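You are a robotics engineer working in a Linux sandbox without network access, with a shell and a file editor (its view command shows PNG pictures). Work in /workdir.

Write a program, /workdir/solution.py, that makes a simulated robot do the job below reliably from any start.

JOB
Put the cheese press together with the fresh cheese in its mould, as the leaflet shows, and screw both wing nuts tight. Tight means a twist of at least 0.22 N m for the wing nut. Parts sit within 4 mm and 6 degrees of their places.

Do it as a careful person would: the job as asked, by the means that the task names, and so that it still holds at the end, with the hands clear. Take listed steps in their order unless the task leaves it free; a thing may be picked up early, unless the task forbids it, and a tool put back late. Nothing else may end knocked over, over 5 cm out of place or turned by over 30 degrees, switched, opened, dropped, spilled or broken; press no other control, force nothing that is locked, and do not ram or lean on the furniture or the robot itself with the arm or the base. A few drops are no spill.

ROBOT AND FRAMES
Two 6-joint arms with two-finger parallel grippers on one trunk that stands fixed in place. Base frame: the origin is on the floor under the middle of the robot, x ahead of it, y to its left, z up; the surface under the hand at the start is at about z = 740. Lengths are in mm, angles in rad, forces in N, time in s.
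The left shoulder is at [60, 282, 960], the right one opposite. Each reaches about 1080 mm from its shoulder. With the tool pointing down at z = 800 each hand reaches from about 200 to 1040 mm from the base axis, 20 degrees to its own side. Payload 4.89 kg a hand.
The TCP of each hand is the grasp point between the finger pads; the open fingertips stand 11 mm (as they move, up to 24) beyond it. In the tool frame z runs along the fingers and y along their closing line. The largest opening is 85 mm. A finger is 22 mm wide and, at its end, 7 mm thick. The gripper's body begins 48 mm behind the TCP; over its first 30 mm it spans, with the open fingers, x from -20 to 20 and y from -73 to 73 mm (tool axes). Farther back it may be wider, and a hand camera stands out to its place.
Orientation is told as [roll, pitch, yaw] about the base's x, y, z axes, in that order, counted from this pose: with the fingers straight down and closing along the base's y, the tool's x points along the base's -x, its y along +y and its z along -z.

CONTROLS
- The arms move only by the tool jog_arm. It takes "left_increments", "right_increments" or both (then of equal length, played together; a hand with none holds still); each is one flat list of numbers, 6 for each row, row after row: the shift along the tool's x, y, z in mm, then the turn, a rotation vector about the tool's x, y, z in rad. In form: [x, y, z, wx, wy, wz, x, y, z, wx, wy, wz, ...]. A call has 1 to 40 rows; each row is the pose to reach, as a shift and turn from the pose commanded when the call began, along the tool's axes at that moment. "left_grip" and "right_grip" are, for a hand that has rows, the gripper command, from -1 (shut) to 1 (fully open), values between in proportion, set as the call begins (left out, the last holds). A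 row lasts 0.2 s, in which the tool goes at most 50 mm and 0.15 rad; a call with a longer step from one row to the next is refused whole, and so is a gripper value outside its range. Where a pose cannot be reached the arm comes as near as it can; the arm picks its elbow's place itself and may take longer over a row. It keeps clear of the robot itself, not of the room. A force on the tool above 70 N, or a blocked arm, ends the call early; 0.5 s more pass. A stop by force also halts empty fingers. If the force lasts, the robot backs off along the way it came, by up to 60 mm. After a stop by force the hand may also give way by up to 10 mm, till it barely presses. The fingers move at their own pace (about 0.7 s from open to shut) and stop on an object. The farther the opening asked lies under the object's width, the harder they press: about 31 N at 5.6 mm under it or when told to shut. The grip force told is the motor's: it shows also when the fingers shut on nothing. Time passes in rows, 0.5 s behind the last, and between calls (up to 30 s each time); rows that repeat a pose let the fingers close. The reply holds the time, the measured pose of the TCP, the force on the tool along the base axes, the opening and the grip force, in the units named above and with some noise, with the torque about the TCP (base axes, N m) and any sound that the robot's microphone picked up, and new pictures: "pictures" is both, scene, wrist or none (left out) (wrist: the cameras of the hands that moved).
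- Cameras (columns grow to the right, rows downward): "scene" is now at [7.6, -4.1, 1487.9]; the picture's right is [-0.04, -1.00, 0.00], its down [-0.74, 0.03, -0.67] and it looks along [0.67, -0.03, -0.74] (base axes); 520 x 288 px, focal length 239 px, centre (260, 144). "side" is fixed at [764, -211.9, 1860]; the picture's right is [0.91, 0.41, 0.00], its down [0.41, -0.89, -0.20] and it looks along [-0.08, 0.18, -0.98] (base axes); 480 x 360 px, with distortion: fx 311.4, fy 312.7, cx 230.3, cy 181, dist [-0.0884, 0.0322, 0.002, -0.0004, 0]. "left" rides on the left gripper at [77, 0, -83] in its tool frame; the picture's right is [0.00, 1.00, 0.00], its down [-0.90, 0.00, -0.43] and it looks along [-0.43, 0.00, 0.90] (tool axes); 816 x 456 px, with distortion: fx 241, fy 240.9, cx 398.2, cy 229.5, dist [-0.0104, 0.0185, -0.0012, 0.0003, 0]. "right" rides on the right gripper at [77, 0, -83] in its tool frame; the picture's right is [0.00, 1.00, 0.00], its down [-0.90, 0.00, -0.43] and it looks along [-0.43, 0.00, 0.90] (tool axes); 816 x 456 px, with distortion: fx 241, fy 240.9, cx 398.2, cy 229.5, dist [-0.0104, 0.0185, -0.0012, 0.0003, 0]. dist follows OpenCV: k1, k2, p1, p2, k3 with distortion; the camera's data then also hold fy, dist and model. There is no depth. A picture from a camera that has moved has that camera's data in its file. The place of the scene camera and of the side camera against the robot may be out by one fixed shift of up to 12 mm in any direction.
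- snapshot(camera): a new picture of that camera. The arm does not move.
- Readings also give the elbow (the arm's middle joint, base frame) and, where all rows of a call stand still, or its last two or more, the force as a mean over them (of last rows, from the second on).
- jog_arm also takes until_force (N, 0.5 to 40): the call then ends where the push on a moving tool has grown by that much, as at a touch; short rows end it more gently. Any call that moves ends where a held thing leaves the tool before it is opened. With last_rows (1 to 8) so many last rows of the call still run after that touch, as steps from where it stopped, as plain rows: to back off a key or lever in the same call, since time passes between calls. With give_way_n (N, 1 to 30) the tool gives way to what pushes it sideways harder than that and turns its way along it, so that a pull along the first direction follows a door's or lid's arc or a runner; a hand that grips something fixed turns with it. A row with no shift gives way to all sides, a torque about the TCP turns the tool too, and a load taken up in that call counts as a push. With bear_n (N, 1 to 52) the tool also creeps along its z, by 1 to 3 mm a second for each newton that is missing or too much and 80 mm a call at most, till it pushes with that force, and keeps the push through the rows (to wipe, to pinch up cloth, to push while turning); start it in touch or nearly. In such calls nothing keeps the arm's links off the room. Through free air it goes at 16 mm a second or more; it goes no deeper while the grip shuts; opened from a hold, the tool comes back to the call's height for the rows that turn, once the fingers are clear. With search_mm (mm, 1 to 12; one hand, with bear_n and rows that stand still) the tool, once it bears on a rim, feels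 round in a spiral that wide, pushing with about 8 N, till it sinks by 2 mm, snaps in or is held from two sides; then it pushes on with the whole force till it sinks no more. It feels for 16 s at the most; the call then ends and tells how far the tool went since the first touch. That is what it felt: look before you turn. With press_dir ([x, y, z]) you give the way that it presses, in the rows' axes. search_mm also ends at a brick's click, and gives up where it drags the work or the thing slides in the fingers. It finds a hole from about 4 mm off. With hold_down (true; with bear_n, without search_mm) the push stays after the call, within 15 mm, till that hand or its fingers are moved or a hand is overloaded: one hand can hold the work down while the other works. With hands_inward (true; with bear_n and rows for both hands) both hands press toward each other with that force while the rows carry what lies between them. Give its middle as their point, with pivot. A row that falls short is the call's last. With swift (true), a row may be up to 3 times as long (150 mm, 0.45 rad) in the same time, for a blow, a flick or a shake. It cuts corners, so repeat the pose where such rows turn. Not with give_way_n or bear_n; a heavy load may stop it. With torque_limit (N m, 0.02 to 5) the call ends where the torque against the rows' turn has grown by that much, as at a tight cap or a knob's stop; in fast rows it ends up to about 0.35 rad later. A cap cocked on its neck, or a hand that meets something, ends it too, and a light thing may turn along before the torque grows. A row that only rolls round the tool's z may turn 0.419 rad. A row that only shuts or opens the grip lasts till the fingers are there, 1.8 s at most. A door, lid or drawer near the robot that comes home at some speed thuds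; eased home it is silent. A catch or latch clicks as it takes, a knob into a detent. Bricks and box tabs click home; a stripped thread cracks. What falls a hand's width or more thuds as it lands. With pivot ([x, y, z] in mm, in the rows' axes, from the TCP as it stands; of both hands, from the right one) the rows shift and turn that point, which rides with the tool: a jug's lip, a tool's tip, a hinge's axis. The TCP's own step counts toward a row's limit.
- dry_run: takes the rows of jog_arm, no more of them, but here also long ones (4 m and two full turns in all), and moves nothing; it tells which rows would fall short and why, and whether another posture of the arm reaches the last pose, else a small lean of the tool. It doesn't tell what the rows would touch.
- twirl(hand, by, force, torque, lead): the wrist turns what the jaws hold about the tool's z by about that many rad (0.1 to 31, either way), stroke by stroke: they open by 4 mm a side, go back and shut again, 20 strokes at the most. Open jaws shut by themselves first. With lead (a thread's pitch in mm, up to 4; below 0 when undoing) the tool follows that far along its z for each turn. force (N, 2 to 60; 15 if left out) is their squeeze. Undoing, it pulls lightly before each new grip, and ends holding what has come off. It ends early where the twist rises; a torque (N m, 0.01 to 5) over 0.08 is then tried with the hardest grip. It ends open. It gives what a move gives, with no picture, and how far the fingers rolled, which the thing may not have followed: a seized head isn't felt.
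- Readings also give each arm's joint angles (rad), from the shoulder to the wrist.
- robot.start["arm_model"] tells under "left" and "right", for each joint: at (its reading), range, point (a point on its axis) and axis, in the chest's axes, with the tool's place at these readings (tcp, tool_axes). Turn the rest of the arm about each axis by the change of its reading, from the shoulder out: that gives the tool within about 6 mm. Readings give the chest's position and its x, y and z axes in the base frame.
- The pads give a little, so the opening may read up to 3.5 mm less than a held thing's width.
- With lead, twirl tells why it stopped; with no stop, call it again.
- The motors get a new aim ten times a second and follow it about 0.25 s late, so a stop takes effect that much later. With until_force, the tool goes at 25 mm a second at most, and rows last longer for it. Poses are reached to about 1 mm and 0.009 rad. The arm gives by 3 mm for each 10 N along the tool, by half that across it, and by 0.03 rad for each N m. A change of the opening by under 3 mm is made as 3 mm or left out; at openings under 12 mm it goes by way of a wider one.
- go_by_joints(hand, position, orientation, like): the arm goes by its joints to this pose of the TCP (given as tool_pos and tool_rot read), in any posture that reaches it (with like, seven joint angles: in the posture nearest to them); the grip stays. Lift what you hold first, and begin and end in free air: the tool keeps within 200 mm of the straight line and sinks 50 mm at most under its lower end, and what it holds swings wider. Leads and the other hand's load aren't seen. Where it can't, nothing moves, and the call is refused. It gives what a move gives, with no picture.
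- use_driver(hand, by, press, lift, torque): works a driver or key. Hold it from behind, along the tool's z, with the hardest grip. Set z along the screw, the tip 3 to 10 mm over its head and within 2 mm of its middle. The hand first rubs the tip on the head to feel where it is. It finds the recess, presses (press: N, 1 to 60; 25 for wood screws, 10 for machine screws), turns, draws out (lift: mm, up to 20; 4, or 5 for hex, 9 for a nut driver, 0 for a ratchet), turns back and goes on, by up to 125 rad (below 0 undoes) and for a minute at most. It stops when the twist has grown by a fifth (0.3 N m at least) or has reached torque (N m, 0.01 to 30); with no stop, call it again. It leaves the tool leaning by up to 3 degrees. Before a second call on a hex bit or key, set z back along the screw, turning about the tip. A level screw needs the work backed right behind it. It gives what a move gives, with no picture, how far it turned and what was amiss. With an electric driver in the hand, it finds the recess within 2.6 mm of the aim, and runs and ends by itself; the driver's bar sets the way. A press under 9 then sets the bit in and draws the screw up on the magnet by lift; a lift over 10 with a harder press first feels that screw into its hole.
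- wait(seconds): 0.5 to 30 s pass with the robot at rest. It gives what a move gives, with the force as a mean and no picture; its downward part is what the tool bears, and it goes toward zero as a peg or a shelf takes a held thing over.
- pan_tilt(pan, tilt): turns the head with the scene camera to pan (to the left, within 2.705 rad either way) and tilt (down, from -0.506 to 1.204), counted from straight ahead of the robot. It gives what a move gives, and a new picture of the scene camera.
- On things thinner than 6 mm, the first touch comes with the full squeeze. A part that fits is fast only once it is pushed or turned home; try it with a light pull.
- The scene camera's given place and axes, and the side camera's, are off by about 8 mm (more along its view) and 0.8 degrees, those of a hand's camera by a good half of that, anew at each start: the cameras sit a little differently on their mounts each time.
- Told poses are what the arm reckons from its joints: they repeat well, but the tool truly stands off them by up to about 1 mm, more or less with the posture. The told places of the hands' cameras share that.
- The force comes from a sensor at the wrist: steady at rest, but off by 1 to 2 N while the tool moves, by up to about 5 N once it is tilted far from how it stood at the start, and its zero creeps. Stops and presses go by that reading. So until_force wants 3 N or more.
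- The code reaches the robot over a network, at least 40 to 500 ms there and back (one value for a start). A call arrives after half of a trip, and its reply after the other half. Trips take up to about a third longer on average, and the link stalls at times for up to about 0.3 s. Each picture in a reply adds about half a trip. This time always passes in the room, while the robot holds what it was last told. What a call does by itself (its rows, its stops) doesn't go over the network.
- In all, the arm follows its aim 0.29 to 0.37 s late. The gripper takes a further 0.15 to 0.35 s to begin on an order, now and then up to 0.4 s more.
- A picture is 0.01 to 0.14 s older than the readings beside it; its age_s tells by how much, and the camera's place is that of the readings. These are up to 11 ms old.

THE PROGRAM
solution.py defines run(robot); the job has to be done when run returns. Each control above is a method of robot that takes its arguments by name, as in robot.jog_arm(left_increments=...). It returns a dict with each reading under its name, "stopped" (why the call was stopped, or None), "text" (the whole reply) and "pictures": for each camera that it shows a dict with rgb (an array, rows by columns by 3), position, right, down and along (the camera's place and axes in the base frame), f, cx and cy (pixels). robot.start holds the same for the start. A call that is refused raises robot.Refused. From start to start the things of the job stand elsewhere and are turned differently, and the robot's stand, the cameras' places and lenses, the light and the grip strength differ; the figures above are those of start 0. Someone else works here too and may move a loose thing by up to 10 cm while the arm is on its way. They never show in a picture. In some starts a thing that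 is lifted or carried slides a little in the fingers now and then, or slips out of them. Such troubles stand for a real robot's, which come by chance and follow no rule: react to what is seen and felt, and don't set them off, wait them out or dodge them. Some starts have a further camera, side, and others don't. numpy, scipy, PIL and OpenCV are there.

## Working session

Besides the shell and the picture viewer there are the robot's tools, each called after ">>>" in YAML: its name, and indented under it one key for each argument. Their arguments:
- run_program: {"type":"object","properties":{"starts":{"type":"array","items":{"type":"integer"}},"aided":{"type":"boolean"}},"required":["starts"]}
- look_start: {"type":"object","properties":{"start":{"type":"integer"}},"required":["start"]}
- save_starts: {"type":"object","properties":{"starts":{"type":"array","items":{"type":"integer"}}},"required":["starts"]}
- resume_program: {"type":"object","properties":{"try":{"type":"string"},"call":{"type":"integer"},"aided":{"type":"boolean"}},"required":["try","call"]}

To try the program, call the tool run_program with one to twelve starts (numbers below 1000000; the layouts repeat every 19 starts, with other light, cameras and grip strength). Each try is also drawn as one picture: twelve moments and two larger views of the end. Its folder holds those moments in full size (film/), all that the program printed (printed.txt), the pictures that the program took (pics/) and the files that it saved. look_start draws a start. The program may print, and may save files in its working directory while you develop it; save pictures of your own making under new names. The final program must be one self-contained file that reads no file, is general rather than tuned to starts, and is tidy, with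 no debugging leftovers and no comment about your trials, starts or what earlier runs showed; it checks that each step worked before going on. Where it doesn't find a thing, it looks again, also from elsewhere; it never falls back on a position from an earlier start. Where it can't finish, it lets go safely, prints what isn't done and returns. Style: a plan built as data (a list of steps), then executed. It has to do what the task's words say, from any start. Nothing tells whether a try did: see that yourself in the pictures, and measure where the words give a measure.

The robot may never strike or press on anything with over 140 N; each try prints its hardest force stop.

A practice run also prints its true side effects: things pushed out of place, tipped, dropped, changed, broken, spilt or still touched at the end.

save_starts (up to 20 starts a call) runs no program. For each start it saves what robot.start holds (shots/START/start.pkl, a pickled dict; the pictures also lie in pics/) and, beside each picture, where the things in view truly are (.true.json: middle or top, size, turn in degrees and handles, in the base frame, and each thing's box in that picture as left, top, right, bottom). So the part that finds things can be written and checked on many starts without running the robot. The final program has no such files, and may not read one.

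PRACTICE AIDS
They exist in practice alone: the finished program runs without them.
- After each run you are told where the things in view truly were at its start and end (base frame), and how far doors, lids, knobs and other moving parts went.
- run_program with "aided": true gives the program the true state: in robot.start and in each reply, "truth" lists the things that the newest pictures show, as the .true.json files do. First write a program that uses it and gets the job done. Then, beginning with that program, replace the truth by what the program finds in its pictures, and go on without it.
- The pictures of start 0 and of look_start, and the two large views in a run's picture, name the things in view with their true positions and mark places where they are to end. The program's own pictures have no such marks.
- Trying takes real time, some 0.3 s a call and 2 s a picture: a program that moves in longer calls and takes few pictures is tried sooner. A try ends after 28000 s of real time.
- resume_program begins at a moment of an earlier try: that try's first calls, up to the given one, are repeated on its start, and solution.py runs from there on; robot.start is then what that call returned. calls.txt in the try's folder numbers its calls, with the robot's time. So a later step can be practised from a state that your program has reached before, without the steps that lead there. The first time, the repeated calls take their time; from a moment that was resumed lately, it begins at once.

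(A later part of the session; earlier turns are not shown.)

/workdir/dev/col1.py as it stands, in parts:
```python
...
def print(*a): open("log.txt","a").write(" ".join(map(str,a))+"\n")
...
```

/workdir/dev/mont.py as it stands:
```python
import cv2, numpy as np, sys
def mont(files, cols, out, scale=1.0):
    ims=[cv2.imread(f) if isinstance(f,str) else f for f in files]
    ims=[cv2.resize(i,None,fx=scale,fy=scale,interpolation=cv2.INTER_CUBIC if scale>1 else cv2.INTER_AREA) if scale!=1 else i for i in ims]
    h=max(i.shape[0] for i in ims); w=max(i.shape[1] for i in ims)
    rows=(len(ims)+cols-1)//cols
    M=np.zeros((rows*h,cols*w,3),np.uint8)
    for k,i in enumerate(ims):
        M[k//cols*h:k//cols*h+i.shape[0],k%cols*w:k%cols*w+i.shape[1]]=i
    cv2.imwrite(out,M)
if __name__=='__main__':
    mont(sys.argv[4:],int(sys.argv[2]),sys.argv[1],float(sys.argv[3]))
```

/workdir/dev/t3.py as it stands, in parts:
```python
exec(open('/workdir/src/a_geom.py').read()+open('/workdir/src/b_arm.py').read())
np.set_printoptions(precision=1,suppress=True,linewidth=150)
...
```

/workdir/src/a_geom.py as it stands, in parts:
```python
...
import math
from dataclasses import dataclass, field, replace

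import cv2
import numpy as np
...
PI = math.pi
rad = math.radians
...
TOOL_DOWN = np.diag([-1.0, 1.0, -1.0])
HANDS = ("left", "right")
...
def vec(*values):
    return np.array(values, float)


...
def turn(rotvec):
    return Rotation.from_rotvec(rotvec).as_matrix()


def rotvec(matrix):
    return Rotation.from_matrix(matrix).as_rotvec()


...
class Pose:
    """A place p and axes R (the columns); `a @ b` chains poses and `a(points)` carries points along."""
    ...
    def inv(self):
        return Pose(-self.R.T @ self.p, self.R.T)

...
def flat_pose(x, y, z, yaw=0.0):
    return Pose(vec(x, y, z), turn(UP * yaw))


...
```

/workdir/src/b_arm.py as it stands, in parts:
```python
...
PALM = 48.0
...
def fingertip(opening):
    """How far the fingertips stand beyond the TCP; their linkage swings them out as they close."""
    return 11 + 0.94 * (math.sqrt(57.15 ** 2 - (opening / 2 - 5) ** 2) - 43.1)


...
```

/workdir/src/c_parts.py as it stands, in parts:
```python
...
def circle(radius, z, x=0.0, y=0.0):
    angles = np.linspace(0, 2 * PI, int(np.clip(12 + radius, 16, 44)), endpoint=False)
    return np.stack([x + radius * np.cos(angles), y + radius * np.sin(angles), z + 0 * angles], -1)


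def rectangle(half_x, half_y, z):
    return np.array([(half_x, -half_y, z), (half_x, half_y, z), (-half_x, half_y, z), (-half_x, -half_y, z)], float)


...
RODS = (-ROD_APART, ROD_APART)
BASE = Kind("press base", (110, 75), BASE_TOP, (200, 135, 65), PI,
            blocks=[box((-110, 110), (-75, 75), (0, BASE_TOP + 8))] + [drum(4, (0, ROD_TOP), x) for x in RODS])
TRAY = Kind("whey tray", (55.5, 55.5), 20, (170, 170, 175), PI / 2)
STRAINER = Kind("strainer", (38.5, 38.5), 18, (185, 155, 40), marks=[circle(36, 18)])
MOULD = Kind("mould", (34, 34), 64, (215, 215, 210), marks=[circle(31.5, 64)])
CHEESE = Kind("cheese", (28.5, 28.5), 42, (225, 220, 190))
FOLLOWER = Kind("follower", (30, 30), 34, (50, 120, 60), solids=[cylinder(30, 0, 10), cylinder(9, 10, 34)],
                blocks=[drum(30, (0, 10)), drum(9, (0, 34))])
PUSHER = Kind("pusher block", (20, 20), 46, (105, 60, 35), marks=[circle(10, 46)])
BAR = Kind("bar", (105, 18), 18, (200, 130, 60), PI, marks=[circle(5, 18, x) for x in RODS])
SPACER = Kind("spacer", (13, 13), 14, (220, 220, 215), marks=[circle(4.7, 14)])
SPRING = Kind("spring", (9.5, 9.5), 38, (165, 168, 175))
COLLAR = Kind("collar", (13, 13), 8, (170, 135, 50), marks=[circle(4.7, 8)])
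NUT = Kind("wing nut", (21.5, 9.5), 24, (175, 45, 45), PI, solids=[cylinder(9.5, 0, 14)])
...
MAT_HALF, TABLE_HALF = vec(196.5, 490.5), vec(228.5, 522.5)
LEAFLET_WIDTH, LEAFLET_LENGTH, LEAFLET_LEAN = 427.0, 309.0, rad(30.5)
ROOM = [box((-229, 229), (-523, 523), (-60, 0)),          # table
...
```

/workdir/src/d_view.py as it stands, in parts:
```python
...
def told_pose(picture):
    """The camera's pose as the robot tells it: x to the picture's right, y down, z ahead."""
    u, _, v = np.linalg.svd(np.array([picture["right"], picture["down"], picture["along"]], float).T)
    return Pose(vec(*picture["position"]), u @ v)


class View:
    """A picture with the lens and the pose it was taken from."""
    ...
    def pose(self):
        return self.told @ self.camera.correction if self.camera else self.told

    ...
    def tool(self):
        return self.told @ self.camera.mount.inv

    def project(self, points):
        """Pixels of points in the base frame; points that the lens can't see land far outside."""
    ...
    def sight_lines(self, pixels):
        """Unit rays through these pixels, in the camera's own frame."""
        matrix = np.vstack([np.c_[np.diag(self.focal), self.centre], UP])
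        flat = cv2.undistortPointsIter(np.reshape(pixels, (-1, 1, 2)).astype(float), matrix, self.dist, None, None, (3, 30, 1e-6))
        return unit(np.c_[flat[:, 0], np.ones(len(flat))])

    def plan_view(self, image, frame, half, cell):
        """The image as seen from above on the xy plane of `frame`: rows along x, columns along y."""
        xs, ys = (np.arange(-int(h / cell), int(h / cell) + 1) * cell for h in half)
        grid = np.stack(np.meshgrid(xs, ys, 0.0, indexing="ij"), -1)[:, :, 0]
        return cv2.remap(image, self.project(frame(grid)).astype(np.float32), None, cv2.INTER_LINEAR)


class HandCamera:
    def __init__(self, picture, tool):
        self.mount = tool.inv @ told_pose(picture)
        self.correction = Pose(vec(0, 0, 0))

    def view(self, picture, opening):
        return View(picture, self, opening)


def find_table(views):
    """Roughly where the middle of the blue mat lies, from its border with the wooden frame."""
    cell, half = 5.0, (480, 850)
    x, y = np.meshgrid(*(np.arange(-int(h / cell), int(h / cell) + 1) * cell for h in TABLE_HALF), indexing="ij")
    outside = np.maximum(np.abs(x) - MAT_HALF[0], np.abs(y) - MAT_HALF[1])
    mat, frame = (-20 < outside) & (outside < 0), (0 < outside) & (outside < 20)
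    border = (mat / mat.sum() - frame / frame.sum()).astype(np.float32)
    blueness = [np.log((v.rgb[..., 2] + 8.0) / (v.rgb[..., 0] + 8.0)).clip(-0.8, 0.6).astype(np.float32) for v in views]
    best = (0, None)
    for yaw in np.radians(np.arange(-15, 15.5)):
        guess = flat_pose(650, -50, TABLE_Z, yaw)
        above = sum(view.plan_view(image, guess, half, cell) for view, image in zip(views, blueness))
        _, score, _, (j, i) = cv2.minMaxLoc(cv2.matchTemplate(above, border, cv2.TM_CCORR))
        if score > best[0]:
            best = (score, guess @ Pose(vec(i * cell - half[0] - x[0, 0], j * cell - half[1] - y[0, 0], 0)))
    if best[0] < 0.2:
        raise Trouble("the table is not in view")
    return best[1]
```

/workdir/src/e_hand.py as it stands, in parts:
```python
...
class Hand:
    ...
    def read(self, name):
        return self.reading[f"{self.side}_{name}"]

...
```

```bash
cd /workdir; cat > dev/L.py <<'EOF'
"""load the program's sources and the collected data"""
import sys,glob,pickle,time; sys.path.insert(0,'/workdir/dev')
for _f in sorted(glob.glob('/workdir/src/[a-z]_*.py')): exec(compile(open(_f).read(),_f,'exec'))
from mont import mont
np.set_printoptions(precision=2,suppress=True,linewidth=170)
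NAMES={'cheese press base':BASE,'whey tray':TRAY,'mould strainer':STRAINER,'cheese mould':MOULD,'fresh cheese':CHEESE,'press follower':FOLLOWER,'pusher block':PUSHER,'press bar':BAR,'spring spacer':SPACER,'press spring':SPRING,'brass collar':COLLAR,'wing nut':NUT}
SETS={int(f.split('start')[1].split('/')[0]):f for f in sorted(glob.glob('/workdir/runs/0[12][09]_start*/data.pkl'))}
def told_tool(st,h): return Pose(vec(*st[h+'_tool_pos']),Rotation.from_euler('xyz',st[h+'_tool_rot']).as_matrix()@TOOL_DOWN)
def load(n,cal=True):
    D=pickle.load(open(SETS[n],'rb')); st=D['start']
    cams={h:HandCamera(st['pictures'][h],told_tool(st,h)) for h in HANDS}
    V=[]
    for s in D['shots']:
        v=cams[s['side']].view(s['pic'],s['w']); v.tag=s['tag']; v.side=s['side']; v.truth=s['truth']; v.q=s['q']; V.append(v)
    if cal:
        C=pickle.load(open('/workdir/dev/cals.pkl','rb'))
        for h in HANDS: cams[h].correction=Pose(*C[n,h])
    return st,cams,V
def tpose(t):
    k=NAMES[t['name']]; P=flat_pose(*t['centre'][:2],t['foot_top_z'][0] if k is CHEESE else 740,rad(t['yaw']))
    if k is NUT and t['tilt']>45: R=P.R@turn((PI/2,0,0)); P=Pose(vec(*t['centre'])-R@k.middle,R)
    return k,P
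def crop(v,p,half,size,img=None):
    c=v.project(p); r=half*241/np.linalg.norm(v.pose.p-p); s=size/(2*r)
    M=np.array([[s,0,size/2-s*c[0]],[0,s,size/2-s*c[1]]])
    return cv2.warpAffine((v.rgb if img is None else img)[:,:,::-1],M,(size,size),flags=cv2.INTER_CUBIC),M
def own(v):
    c=[t for t in v.truth if NAMES[t['name']].name==v.tag]
    return min(c,key=lambda t:np.linalg.norm(vec(*t['centre'])[:2]-v.q[:2])) if c else None
EOF
cd dev; python - <<'EOF'
from L import *
ims={}
for n in (19,20,24,28,33,36):
    st,cams,V=load(n,False); seen=set()
    for v in V:
        if v.tag in('survey','press base') or v.tag in seen: continue
        t=own(v); k=NAMES[t['name']]; seen.add(v.tag)
        ims.setdefault(v.tag,[]).append(crop(v,vec(*t['centre']),min(k.radius*1.25+12,100),150)[0])
L=[]
for k,l in ims.items(): L+= (l+[l[0]*0]*4)[:4]
mont(L,8,'/workdir/v/a.png')
EOF
```

```text
(no output)
```

View /workdir/v/a.png

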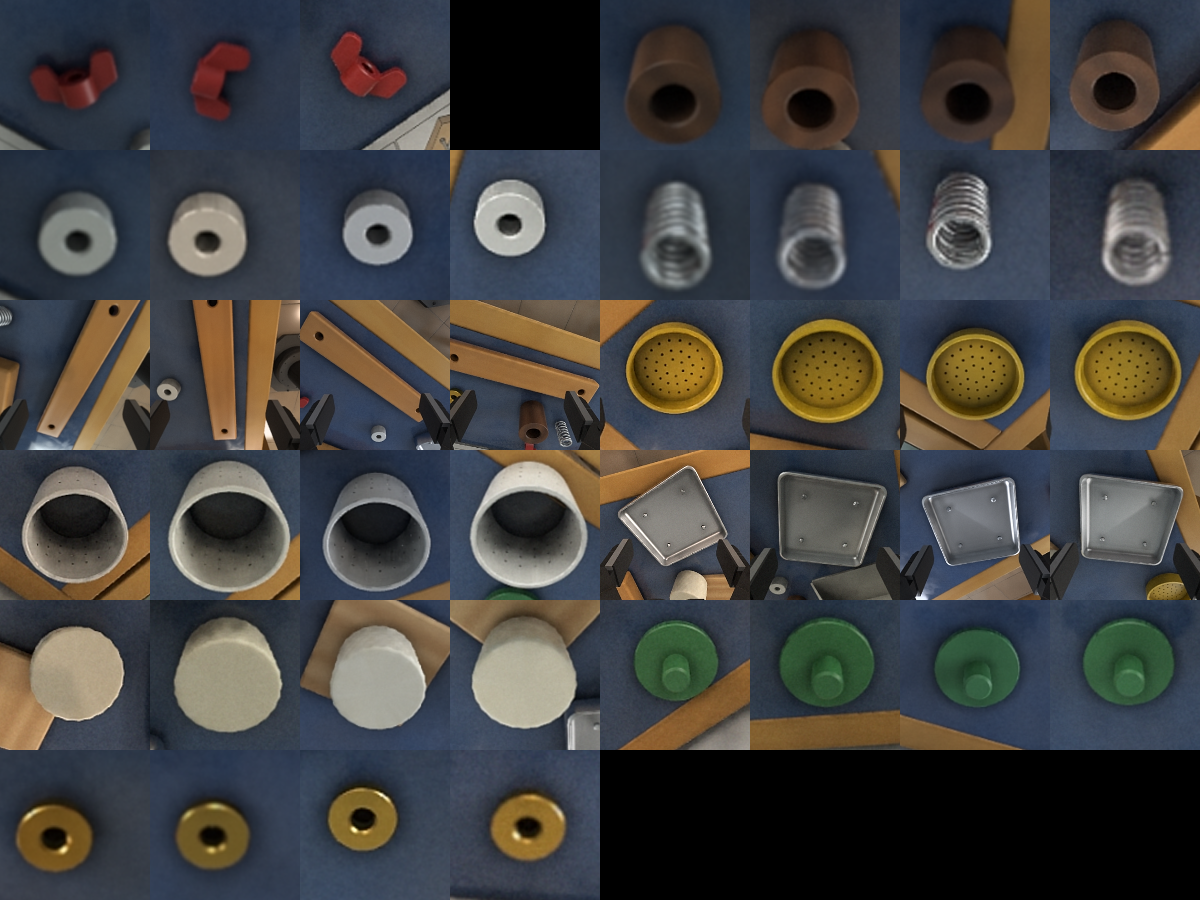

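```bash
cd /workdir; python - <<'EOF'
s=open('src/d_view.py').read()
s=s.replace("import","import")
s=s.replace('''    def plan_view(self''','''    def fill(self, mask, points, value):
        """Paints the outline round these points into the mask."""
        points = points[self.pose.inv(points)[:, 2] > 10]
        if len(points) > 2:
            hull = cv2.convexHull(self.project(points).astype(np.float32))
            cv2.fillConvexPoly(mask, np.round(hull * 8).astype(np.int32), value, shift=3)

    def open_area(self, border=2):
        """A mask of the pixels that the hand itself does not cover."""
        mask = np.ones(self.rgb.shape[:2], np.uint8)
        if self.camera:
            for corners in hand_outlines(self.opening):
                self.fill(mask, self.tool(corners), 0)
        return cv2.erode(mask, np.ones((2 * border + 1,) * 2, np.uint8), borderValue=0)

    def plan_view(self''')
a=s.index("class HandCamera"); b=s.index("def find_table")
s=s[:a]+'''def hand_outlines(opening):
    """The corners of convex pieces that cover the gripper as its camera sees it, in the tool frame."""
    tip, pad = fingertip(opening), opening / 2
    pieces = [(11, [(pad, tip), (pad + 7, tip), (pad + 13, tip - 38), (pad, tip - 38)]),
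              (14, [(pad, tip - 38), (pad + 13, tip - 38), (pad + 32, tip - 47), (pad + 32, tip - 57), (pad, tip - 51)]),
              (20, [(pad + 1, tip - 40), (pad + 14, tip - 41), (30, -75), (5, -75)]),
              (14, [(pad + 32, tip - 49), (72, -85), (45, -85), (pad + 16, tip - 52)])]
    fingers = [np.array([(x, y * side, z) for x in (-half, half) for y, z in outline])
               for half, outline in pieces for side in (-1, 1)]
    return fingers + [np.vstack([rectangle(20, 30, -PALM), circle(37, -72)])]


class HandCamera:
    """A hand's camera. It never sits exactly where the robot tells, so its true place is worked out from its pictures."""

    def __init__(self, picture, tool):
        self.mount = tool.inv @ told_pose(picture)
        self.correction = Pose(vec(0, 0, 0))

    def view(self, picture, opening):
        return View(picture, self, opening)

    def calibrate(self, views):
        """Shifts and turns the camera on its mount till the sight lines to the same spots in different views meet."""
        sift = cv2.SIFT_create(nfeatures=1500, contrastThreshold=0.012, enable_precise_upscale=True)
        spots = []
        for view in views:
            keys, looks = sift.detectAndCompute(cv2.cvtColor(view.rgb, cv2.COLOR_RGB2GRAY), view.open_area(22))
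            spots.append((view.sight_lines([key.pt for key in keys]), looks))
        pairs = []
        for i, j in itertools.combinations(range(len(views)), 2):
            for best, second in cv2.BFMatcher().knnMatch(spots[i][1], spots[j][1], k=2):
                if best.distance < 0.72 * second.distance:
                    pairs.append((i, j, *spots[i][0][best.queryIdx], *spots[j][0][best.trainIdx]))
        pairs = np.reshape(pairs, (-1, 8))
        places, axes = np.array([v.told.p for v in views]), np.array([v.told.R for v in views])

        def misses(x, pairs):
            i, j = pairs[:, :2].astype(int).T
            eyes, turned = places + axes @ x[:3], axes @ turn(x[3:] / 1000)
            a, b = np.einsum("nij,nj->ni", turned[i], pairs[:, 2:5]), np.einsum("nij,nj->ni", turned[j], pairs[:, 5:])
            between, normal = eyes[j] - eyes[i], np.cross(a, b)
            size = np.linalg.norm(normal, axis=1) + 1e-9
            ranges = np.array([(np.cross(between, ray) * normal).sum(1) / size ** 2 for ray in (b, a)])
            return (normal * between).sum(1) / size / np.hypot(*ranges) * views[0].focal[0], ranges.min(0)

        x = np.zeros(6)
        for limit, scale in ((14, 3), (4, 0.8), (1.5, 0.3)):
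            miss, distance = misses(x, pairs)
            good = pairs[(np.abs(miss) < limit) & (distance > 70) & (distance < 1500)]
            if len(good) < 100:
                return False
            x = least_squares(lambda x: np.r_[misses(x, good)[0], x / 50], x, loss="cauchy", f_scale=scale).x
        self.correction = Pose(x[:3], turn(x[3:] / 1000))
        self.stats = len(good), np.median(abs(misses(x, good)[0]))
        return True


'''+s[b:]
open('src/d_view.py','w').write(s)
EOF
cd dev; cat > c1.py <<'EOF'
from L import *
C={}
def x6(P): return np.r_[P.p,1000*rotvec(P.R)]
for n in SETS:
    st,cams,V=load(n,False)
    for h in HANDS:
        c=cams[h]; t=time.time(); c.calibrate([v for v in V if v.side==h and v.tag=='survey']); a=c.correction; s1=c.stats; t=time.time()-t
        C[n,h]=(a.p,a.R)
        c.calibrate([v for v in V if v.side==h]); b=c.correction
        # error at a point 25 beyond the TCP, in tool axes
        P=vec(0,0,25); e=(c.mount@a)((c.mount@b).inv(P))-P
        print(n,h[0],x6(a),s1[0],round(s1[1],2),c.stats[0],'diff at tip',e,round(t,1))
pickle.dump(C,open('cals.pkl','wb'))
EOF
python c1.py
```

```text
20 l [-1.32 -0.49 15.43 -7.15  0.87  8.86] 542 0.25 933 diff at tip [-0.6   0.39  1.23] 0.6
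20 r [ 5.2  -3.    9.84  2.86 10.32 -0.8 ] 1840 0.15 2622 diff at tip [0.22 0.05 0.  ] 0.6
21 l [-0.58  2.9   6.02  5.26  2.3  -1.33] 530 0.28 818 diff at tip [-0.1   0.08  0.5 ] 0.6
21 r [-3.13  4.82  3.46 10.04  0.66  6.14] 1621 0.16 1982 diff at tip [-0.22  0.07 -0.08] 0.6
24 l [-1.43 -0.41 -4.53  2.39  7.08  8.16] 547 0.21 773 diff at tip [-0.42  0.02 -0.58] 0.5
24 r [ 3.78 -1.1   5.93  6.03  0.98  3.48] 1874 0.17 2754 diff at tip [0.03 0.07 0.31] 0.6
26 l [ 0.03 -2.61  0.58 -4.8  -3.04  2.26] 719 0.22 920 diff at tip [0.01 0.31 0.46] 0.6
26 r [ 1.14 -6.67 -7.85  0.39  1.88  2.78] 924 0.17 1280 diff at tip [-0.05 -0.06  0.29] 0.5
19 l [-0.63  3.09 -7.34 -3.02  8.91 -6.44] 405 0.34 586 diff at tip [ 0.18 -0.25 -0.19] 0.5
19 r [-0.13 -2.83  8.55  0.63  7.14 -1.42] 1896 0.19 2772 diff at tip [-0.01 -0.06  0.15] 0.6
23 l [ -3.08   1.52  10.58   4.23  -0.39 -10.32] 540 0.22 851 diff at tip [-0.94  0.26  0.3 ] 0.6
23 r [ 3.03  1.32  2.53 -4.28  0.46  2.4 ] 1739 0.15 2128 diff at tip [-0.19 -0.05 -0.04] 0.6
25 l [-0.66  2.53  2.73  0.97 -2.63 12.3 ] 535 0.26 798 diff at tip [-0.68  0.24  0.25] 0.6
25 r [-0.92 -3.03 -5.88 -2.56  2.14 -8.89] 1870 0.19 2546 diff at tip [ 0.06 -0.15  0.02] 0.7
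28 l [-0.03  3.27  8.14 -0.86 -1.94 -5.45] 638 0.23 807 diff at tip [-0.36  0.46  0.18] 0.6
28 r [ 4.27  3.67 -1.79  3.43  5.15 -8.6 ] 1119 0.17 1468 diff at tip [-0.45  0.12 -0.04] 0.6
32 l [ 2.31 -1.65 -4.94  0.93  4.03  3.56] 512 0.26 707 diff at tip [-0.02  0.21  0.73] 0.5
32 r [ 1.72  1.02  4.75  4.78 -2.38 -1.24] 1203 0.16 1575 diff at tip [-0.11  0.22 -0.13] 0.6
33 l [-1.22 -0.57  2.64  0.49 -3.9   4.31] 481 0.24 777 diff at tip [-0.28  0.3   0.42] 0.5
33 r [-2.19 -1.57  6.27 -8.67  2.33 -9.91] 1577 0.18 2207 diff at tip [-0.04  0.09  0.14] 0.6
36 l [-1.76  4.27  7.    1.4  -0.98  2.79] 470 0.26 803 diff at tip [ 0.32  0.19 -0.12] 0.6
36 r [-0.18 -0.05  5.63 -6.71 -4.23 -1.89] 1368 0.2 1547 diff at tip [ 0.06 -0.01  0.05] 0.6
```

```bash
cd /workdir/dev; cat > c2.py <<'EOF'
from L import *
T0=pickle.load(open('tables.pkl','rb'))
ims=[]
for n in (19,20,28,33):
    st,cams,V=load(n); T=find_table([View(p) for p in st['pictures'].values()])
    for h in HANDS:
        out=[]
        for v in V:
            if v.side!=h: continue
            m=v.open_area(); o=v.plan_view(np.dstack([v.rgb,m*255]),T,TABLE_HALF,4.)
            x,y=np.meshgrid(*(np.arange(-int(a/4),int(a/4)+1)*4. for a in TABLE_HALF),indexing='ij')
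            d=np.maximum(abs(x)-MAT_HALF[0],abs(y)-MAT_HALF[1]); ok=(o[...,3]==255)&~((x>20)&(y<-60))
            a=o[ok&(d<-15)][:,:3]; b=o[ok&(d>8)&(d<24)][:,:3]
            out.append((np.median(a,0),np.median(b,0)))
        out=np.array(out); print(n,h[0],'mat',out[:,0].mean(0).round(),out[:,0].std(0).round(),'wood',out[:,1].mean(0).round(),out[:,1].std(0).round())
    v=V[-3]; im=v.rgb.copy(); im=(255*(im/255.)**.6).astype(np.uint8); m=v.open_area(0); im[cv2.morphologyEx(m,cv2.MORPH_GRADIENT,np.ones((2,2),np.uint8))>0]=(255,0,0); ims.append(im[200:,:,::-1])
mont(ims[:4],2,'/workdir/v/a.png',.8)
EOF
python c2.py
```

```text
19 l mat [62. 69. 72.] [6. 5. 7.] wood [150. 104.  54.] [14. 10.  5.]
19 r mat [58. 66. 74.] [21. 11.  4.] wood [nan nan nan] [nan nan nan]
20 l mat [59. 67. 71.] [7. 5. 6.] wood [140. 103.  53.] [15. 12.  6.]
20 r mat [65. 69. 74.] [6. 6. 6.] wood [162. 116.  63.] [17. 11.  7.]
28 l mat [63. 74. 87.] [4. 4. 6.] wood [156. 119.  68.] [8. 8. 9.]
28 r mat [65. 76. 85.] [6. 7. 6.] wood [167. 128.  71.] [10.  9.  6.]
33 l mat [73. 83. 95.] [9. 4. 8.] wood [171. 125.  71.] [10.  9.  6.]
33 r mat [80. 86. 94.] [19. 12.  5.] wood [175. 130.  77.] [14. 10.  9.]
numpy/_core/fromnumeric.py:3860: RuntimeWarning: Mean of empty slice.
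  return _methods._mean(a, axis=axis, dtype=dtype,
numpy/_core/_methods.py:136: RuntimeWarning: invalid value encountered in divide
  ret = um.true_divide(
```

View /workdir/v/a.png

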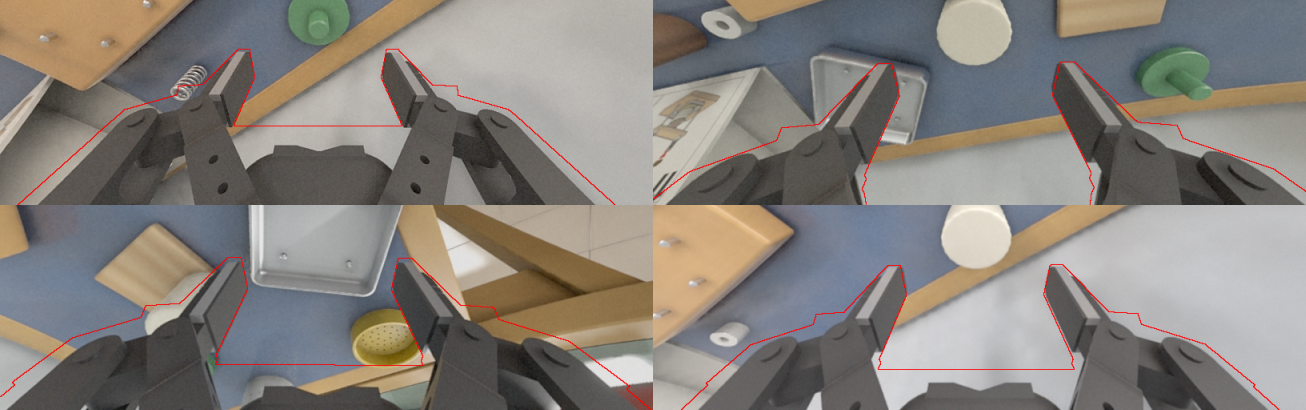

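```bash
cd /workdir/dev; cat > c3.py <<'EOF'
from L import *
S={}
def feat(p): p=np.log(p+4.); return np.c_[p[:,0]-p[:,1],p[:,2]-p[:,1],p[:,1]]
for n in SETS:
    st,cams,V=load(n); T=find_table([View(p) for p in st['pictures'].values()])
    x,y=np.meshgrid(*(np.arange(-int(a/4),int(a/4)+1)*4. for a in TABLE_HALF),indexing='ij'); d=np.maximum(abs(x)-MAT_HALF[0],abs(y)-MAT_HALF[1])
    for h in HANDS:
        A=[];B=[];ls=[]
        for v in V:
            if v.side!=h or v.tag!='survey': continue
            o=v.plan_view(np.dstack([v.rgb,v.open_area()*255]),T,TABLE_HALF,4.); ok=(o[...,3]==255)&~((x>-30)&(y<-60)); o=o[...,:3].astype(float)
            A.append(o[ok&(d<-15)&(o[...,2]>1.2*o[...,0])]); B.append(o[ok&(d>0)&(o[...,0]>1.7*o[...,2])]); ls.append(np.median(A[-1][:,2]))
        a=np.median(np.vstack(A),0); b=np.median(np.vstack(B),0); g=vec(225,195,168)/(a+b)
        print(n,h[0],a,b,g,np.round(ls))
        S.setdefault('mat',[]).append(feat(np.vstack(A)*g)[::50]); S.setdefault('frame',[]).append(feat(np.vstack(B)*g)[::20])
        for v in V:
            if v.side!=h: continue
            op=v.open_area()
            for t in v.truth:
                k,P=tpose(t)
                if np.linalg.norm(P.p[:2]-v.pose.p[:2])>260: continue
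                m=np.zeros_like(op)
                for s in k.solids: v.fill(m,P(s.corners),1)
                m=cv2.erode(m,np.ones((5,5),np.uint8))&op
                p=v.rgb[m>0]*g
                if len(p)>20: S.setdefault(k.name,[]).append(feat(p[np.random.choice(len(p),60)]))
for k,l in S.items():
    f=np.vstack(l); print(f'{k:13s}',*[np.percentile(f[:,i],[10,25,50,75,90]) for i in range(3)])
EOF
python c3.py
```

```text
20 l [52. 62. 75.] [146. 107.  55.] [1.14 1.15 1.29] [73. 80. 76. 71. 82. 79. 72.]
20 r [60. 67. 79.] [162. 114.  60.] [1.01 1.08 1.21] [71. 80. 78. 84. 78. 81. 79.]
21 l [62. 72. 88.] [169. 124.  66.] [0.97 0.99 1.09] [90. 91. 87. 92. 93. 92. 80.]
21 r [59. 68. 84.] [157. 114.  62.] [1.04 1.07 1.15] [83. 86. 81. 81. 85. 84. 88.]
24 l [48. 60. 81.] [135. 102.  60.] [1.23 1.2  1.19] [83. 91. 87. 83. 85. 74. 75.]
24 r [51. 63. 83.] [136. 102.  60.] [1.2  1.18 1.17] [76. 86. 86. 85. 79. 84. 88.]
26 l [66. 78. 95.] [175. 129.  69.] [0.93 0.94 1.02] [ 91.  98.  94.  98.  95.  92. 106.]
26 r [55. 66. 81.] [146. 107.  58.] [1.12 1.13 1.21] [78. 78. 78. 80. 85. 86.]
19 l [55. 62. 75.] [154. 107.  55.] [1.08 1.15 1.29] [74. 77. 82. 75. 73. 76. 69.]
19 r [49. 62. 79.] [134. 103.  58.] [1.23 1.18 1.23] [80. 76. 78. 84. 81. 73. 78.]
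23 l [54. 62. 78.] [149. 109.  59.] [1.11 1.14 1.23] [77. 87. 77. 79. 76. 80. 76.]
23 r [48. 58. 74.] [132.  99.  54.] [1.25 1.24 1.31] [74. 83. 80. 70. 74. 77. 69.]
25 l [58. 70. 90.] [159. 118.  66.] [1.04 1.04 1.08] [ 89. 102.  87.  97.  87.  93.  87.]
25 r [57. 65. 81.] [149. 104.  58.] [1.09 1.15 1.21] [80. 80. 77. 90. 80. 77. 86.]
28 l [56. 68. 87.] [154. 116.  64.] [1.07 1.06 1.11] [89. 92. 82. 88. 87. 90. 84.]
28 r [61. 73. 93.] [161. 122.  69.] [1.01 1.   1.04] [ 91.  83.  92. 101.  95.  85.  98.]
32 l [53. 65. 84.] [145. 110.  62.] [1.14 1.11 1.15] [81. 86. 87. 85. 87. 90. 77.]
32 r [52. 65. 81.] [139. 105.  58.] [1.18 1.15 1.21] [83. 80. 80. 81. 80. 79. 86.]
33 l [ 66.  77. 100.] [173. 127.  72.] [0.94 0.96 0.98] [ 93. 113. 100. 102.  98. 102.  95.]
33 r [ 69.  79. 100.] [175. 127.  71.] [0.92 0.95 0.98] [ 97.  95. 105.  96. 102. 100. 102.]
36 l [63. 75. 97.] [168. 124.  71.] [0.97 0.98 1.  ] [104. 105.  90.  97.  98.  94.  98.]
36 r [46. 55. 70.] [123.  91.  50.] [1.33 1.34 1.4 ] [70. 62. 74. 74. 65. 71. 73.]
mat           [-0.21 -0.19 -0.17 -0.14 -0.12] [0.23 0.25 0.27 0.29 0.31] [4.1  4.24 4.34 4.42 4.48]
frame         [0.24 0.26 0.28 0.3  0.32] [-0.57 -0.55 -0.53 -0.47 -0.37] [4.63 4.74 4.84 4.93 5.  ]
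strainer      [0.18 0.21 0.22 0.25 0.27] [-1.56 -1.15 -1.   -0.9  -0.8 ] [4.19 4.41 4.7  4.87 4.99]
mould         [-0.07 -0.02  0.    0.02  0.03] [-0.02 -0.01  0.01  0.03  0.11] [3.46 4.07 4.78 5.03 5.23]
cheese        [0.01 0.02 0.02 0.03 0.04] [-0.09 -0.08 -0.07 -0.06 -0.05] [5.   5.2  5.26 5.33 5.38]
follower      [-0.59 -0.55 -0.53 -0.5  -0.46] [-0.42 -0.38 -0.36 -0.34 -0.31] [4.41 4.54 4.64 4.73 4.8 ]
press base    [0.27 0.3  0.31 0.33 0.34] [-0.52 -0.5  -0.48 -0.45 -0.36] [4.62 4.74 4.81 4.87 4.93]
whey tray     [-0.04 -0.02 -0.01  0.    0.01] [0.01 0.02 0.04 0.05 0.07] [4.51 4.74 4.9  5.   5.17]
pusher block  [0.23 0.27 0.31 0.35 0.39] [-0.27 -0.22 -0.17 -0.13 -0.07] [2.6  3.6  4.02 4.19 4.3 ]
spacer        [-0.02 -0.01  0.    0.01  0.02] [-0.02 -0.01  0.    0.01  0.02] [4.3  4.92 5.19 5.28 5.34]
bar           [0.3  0.33 0.34 0.36 0.37] [-0.55 -0.52 -0.49 -0.46 -0.39] [4.34 4.7  4.79 4.86 4.92]
spring        [-0.04 -0.02 -0.01  0.01  0.03] [0.01 0.03 0.04 0.06 0.09] [3.96 4.34 4.63 4.89 5.1 ]
collar        [0.18 0.21 0.24 0.26 0.32] [-1.1  -0.87 -0.8  -0.71 -0.6 ] [3.55 4.4  4.66 4.76 4.82]
wing nut      [0.81 0.94 1.01 1.06 1.13] [-0.09 -0.07 -0.04 -0.02  0.01] [3.55 3.76 3.91 4.05 4.21]
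```

```bash
cd /workdir; python - <<'EOF'
s=open('src/d_view.py').read()
s=s.replace('''    def fill(self''','''    def balanced(self):
        return cv2.GaussianBlur((self.rgb * self.camera.gains).astype(np.float32), (0, 0), 0.6)

    @cached_property
    def hues(self):
        """For each pixel the logarithms of red to green, of blue to green, and of green."""
        r, g, b = cv2.split(np.log(self.balanced() + 4))
        return cv2.merge([r - g, b - g, g])

    @cached_property
    def slopes(self):
        """The products of the colour gradient's parts: xx, xy, yy."""
        x, y = (cv2.Scharr(self.balanced(), cv2.CV_32F, *d, scale=1 / 32) for d in ((1, 0), (0, 1)))
        return cv2.merge([(x * x).mean(2), (x * y).mean(2), (y * y).mean(2)])

    @cached_property
    def unhidden(self):
        return self.open_area()

    def fill(self''')
s=s.replace('''        self.correction = Pose(vec(0, 0, 0))
''','''        self.correction = Pose(vec(0, 0, 0))
        self.gains = np.ones(3)
''')
s=s.replace('''    def calibrate(self''','''    def balance(self, views, table):
        """Sets the colour gains that give the mat and its frame their known colours."""
        above = np.array([view.plan_view(view.rgb, table, TABLE_HALF, 5.0) for view in views], float)
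        inner = np.zeros(above.shape[1:3], bool)
        inner[7:-7, 7:-7] = True
        red, blue = above[..., 0], above[..., 2]
        mat, frame = above[inner & (blue > 1.2 * red) & (blue > 35)], above[~inner & (red > 1.7 * blue)]
        self.gains = (MAT_COLOUR + FRAME_COLOUR) / (np.median(mat, 0) + np.median(frame, 0))

    def calibrate(self''')
open('src/d_view.py','w').write(s)
s=open('src/a_geom.py').read()
s=s.replace("from dataclasses import dataclass, field, replace\n","from dataclasses import dataclass, field, replace\nfrom functools import cached_property\n")
open('src/a_geom.py','w').write(s)
s=open('src/c_parts.py').read()
s=s.replace("LEAFLET_WIDTH, LEAFLET_LENGTH","MAT_COLOUR, FRAME_COLOUR = vec(62, 73, 97), vec(163, 122, 71)\nLEAFLET_WIDTH, LEAFLET_LENGTH",1)
open('src/c_parts.py','w').write(s)
s=open('dev/L.py').read()
s=s.replace("        for h in HANDS: cams[h].correction=Pose(*C[n,h])\n","""        T=find_table([View(p) for p in st['pictures'].values()]); st['table']=T
        for h in HANDS: cams[h].correction=Pose(*C[n,h]); cams[h].balance([v for v in V if v.side==h and v.tag=='survey'],T)
""")
open('dev/L.py','w').write(s)
EOF
cd dev; python - <<'EOF'
from L import *
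ims=[]
for n in (19,20,28,33):
    st,cams,V=load(n)
    v=[v for v in V if v.tag=='press base'][0]
    P=tpose(own(v))[1]
    if n==19: big=v.rgb[:,:,::-1]
    for x in RODS: ims.append(crop(v,P(vec(x,0,225)),35,160)[0])
    for x in RODS: ims.append(crop(v,P(vec(x*1.05,0,31)),60,160)[0])
mont(ims,8,'/workdir/v/a.png'); a=cv2.imread('/workdir/v/a.png')
cv2.imwrite('/workdir/v/a.png',np.vstack([a,np.pad(big,((0,0),(0,a.shape[1]-816),(0,0)))]))
EOF
```

```text
(no output)
```

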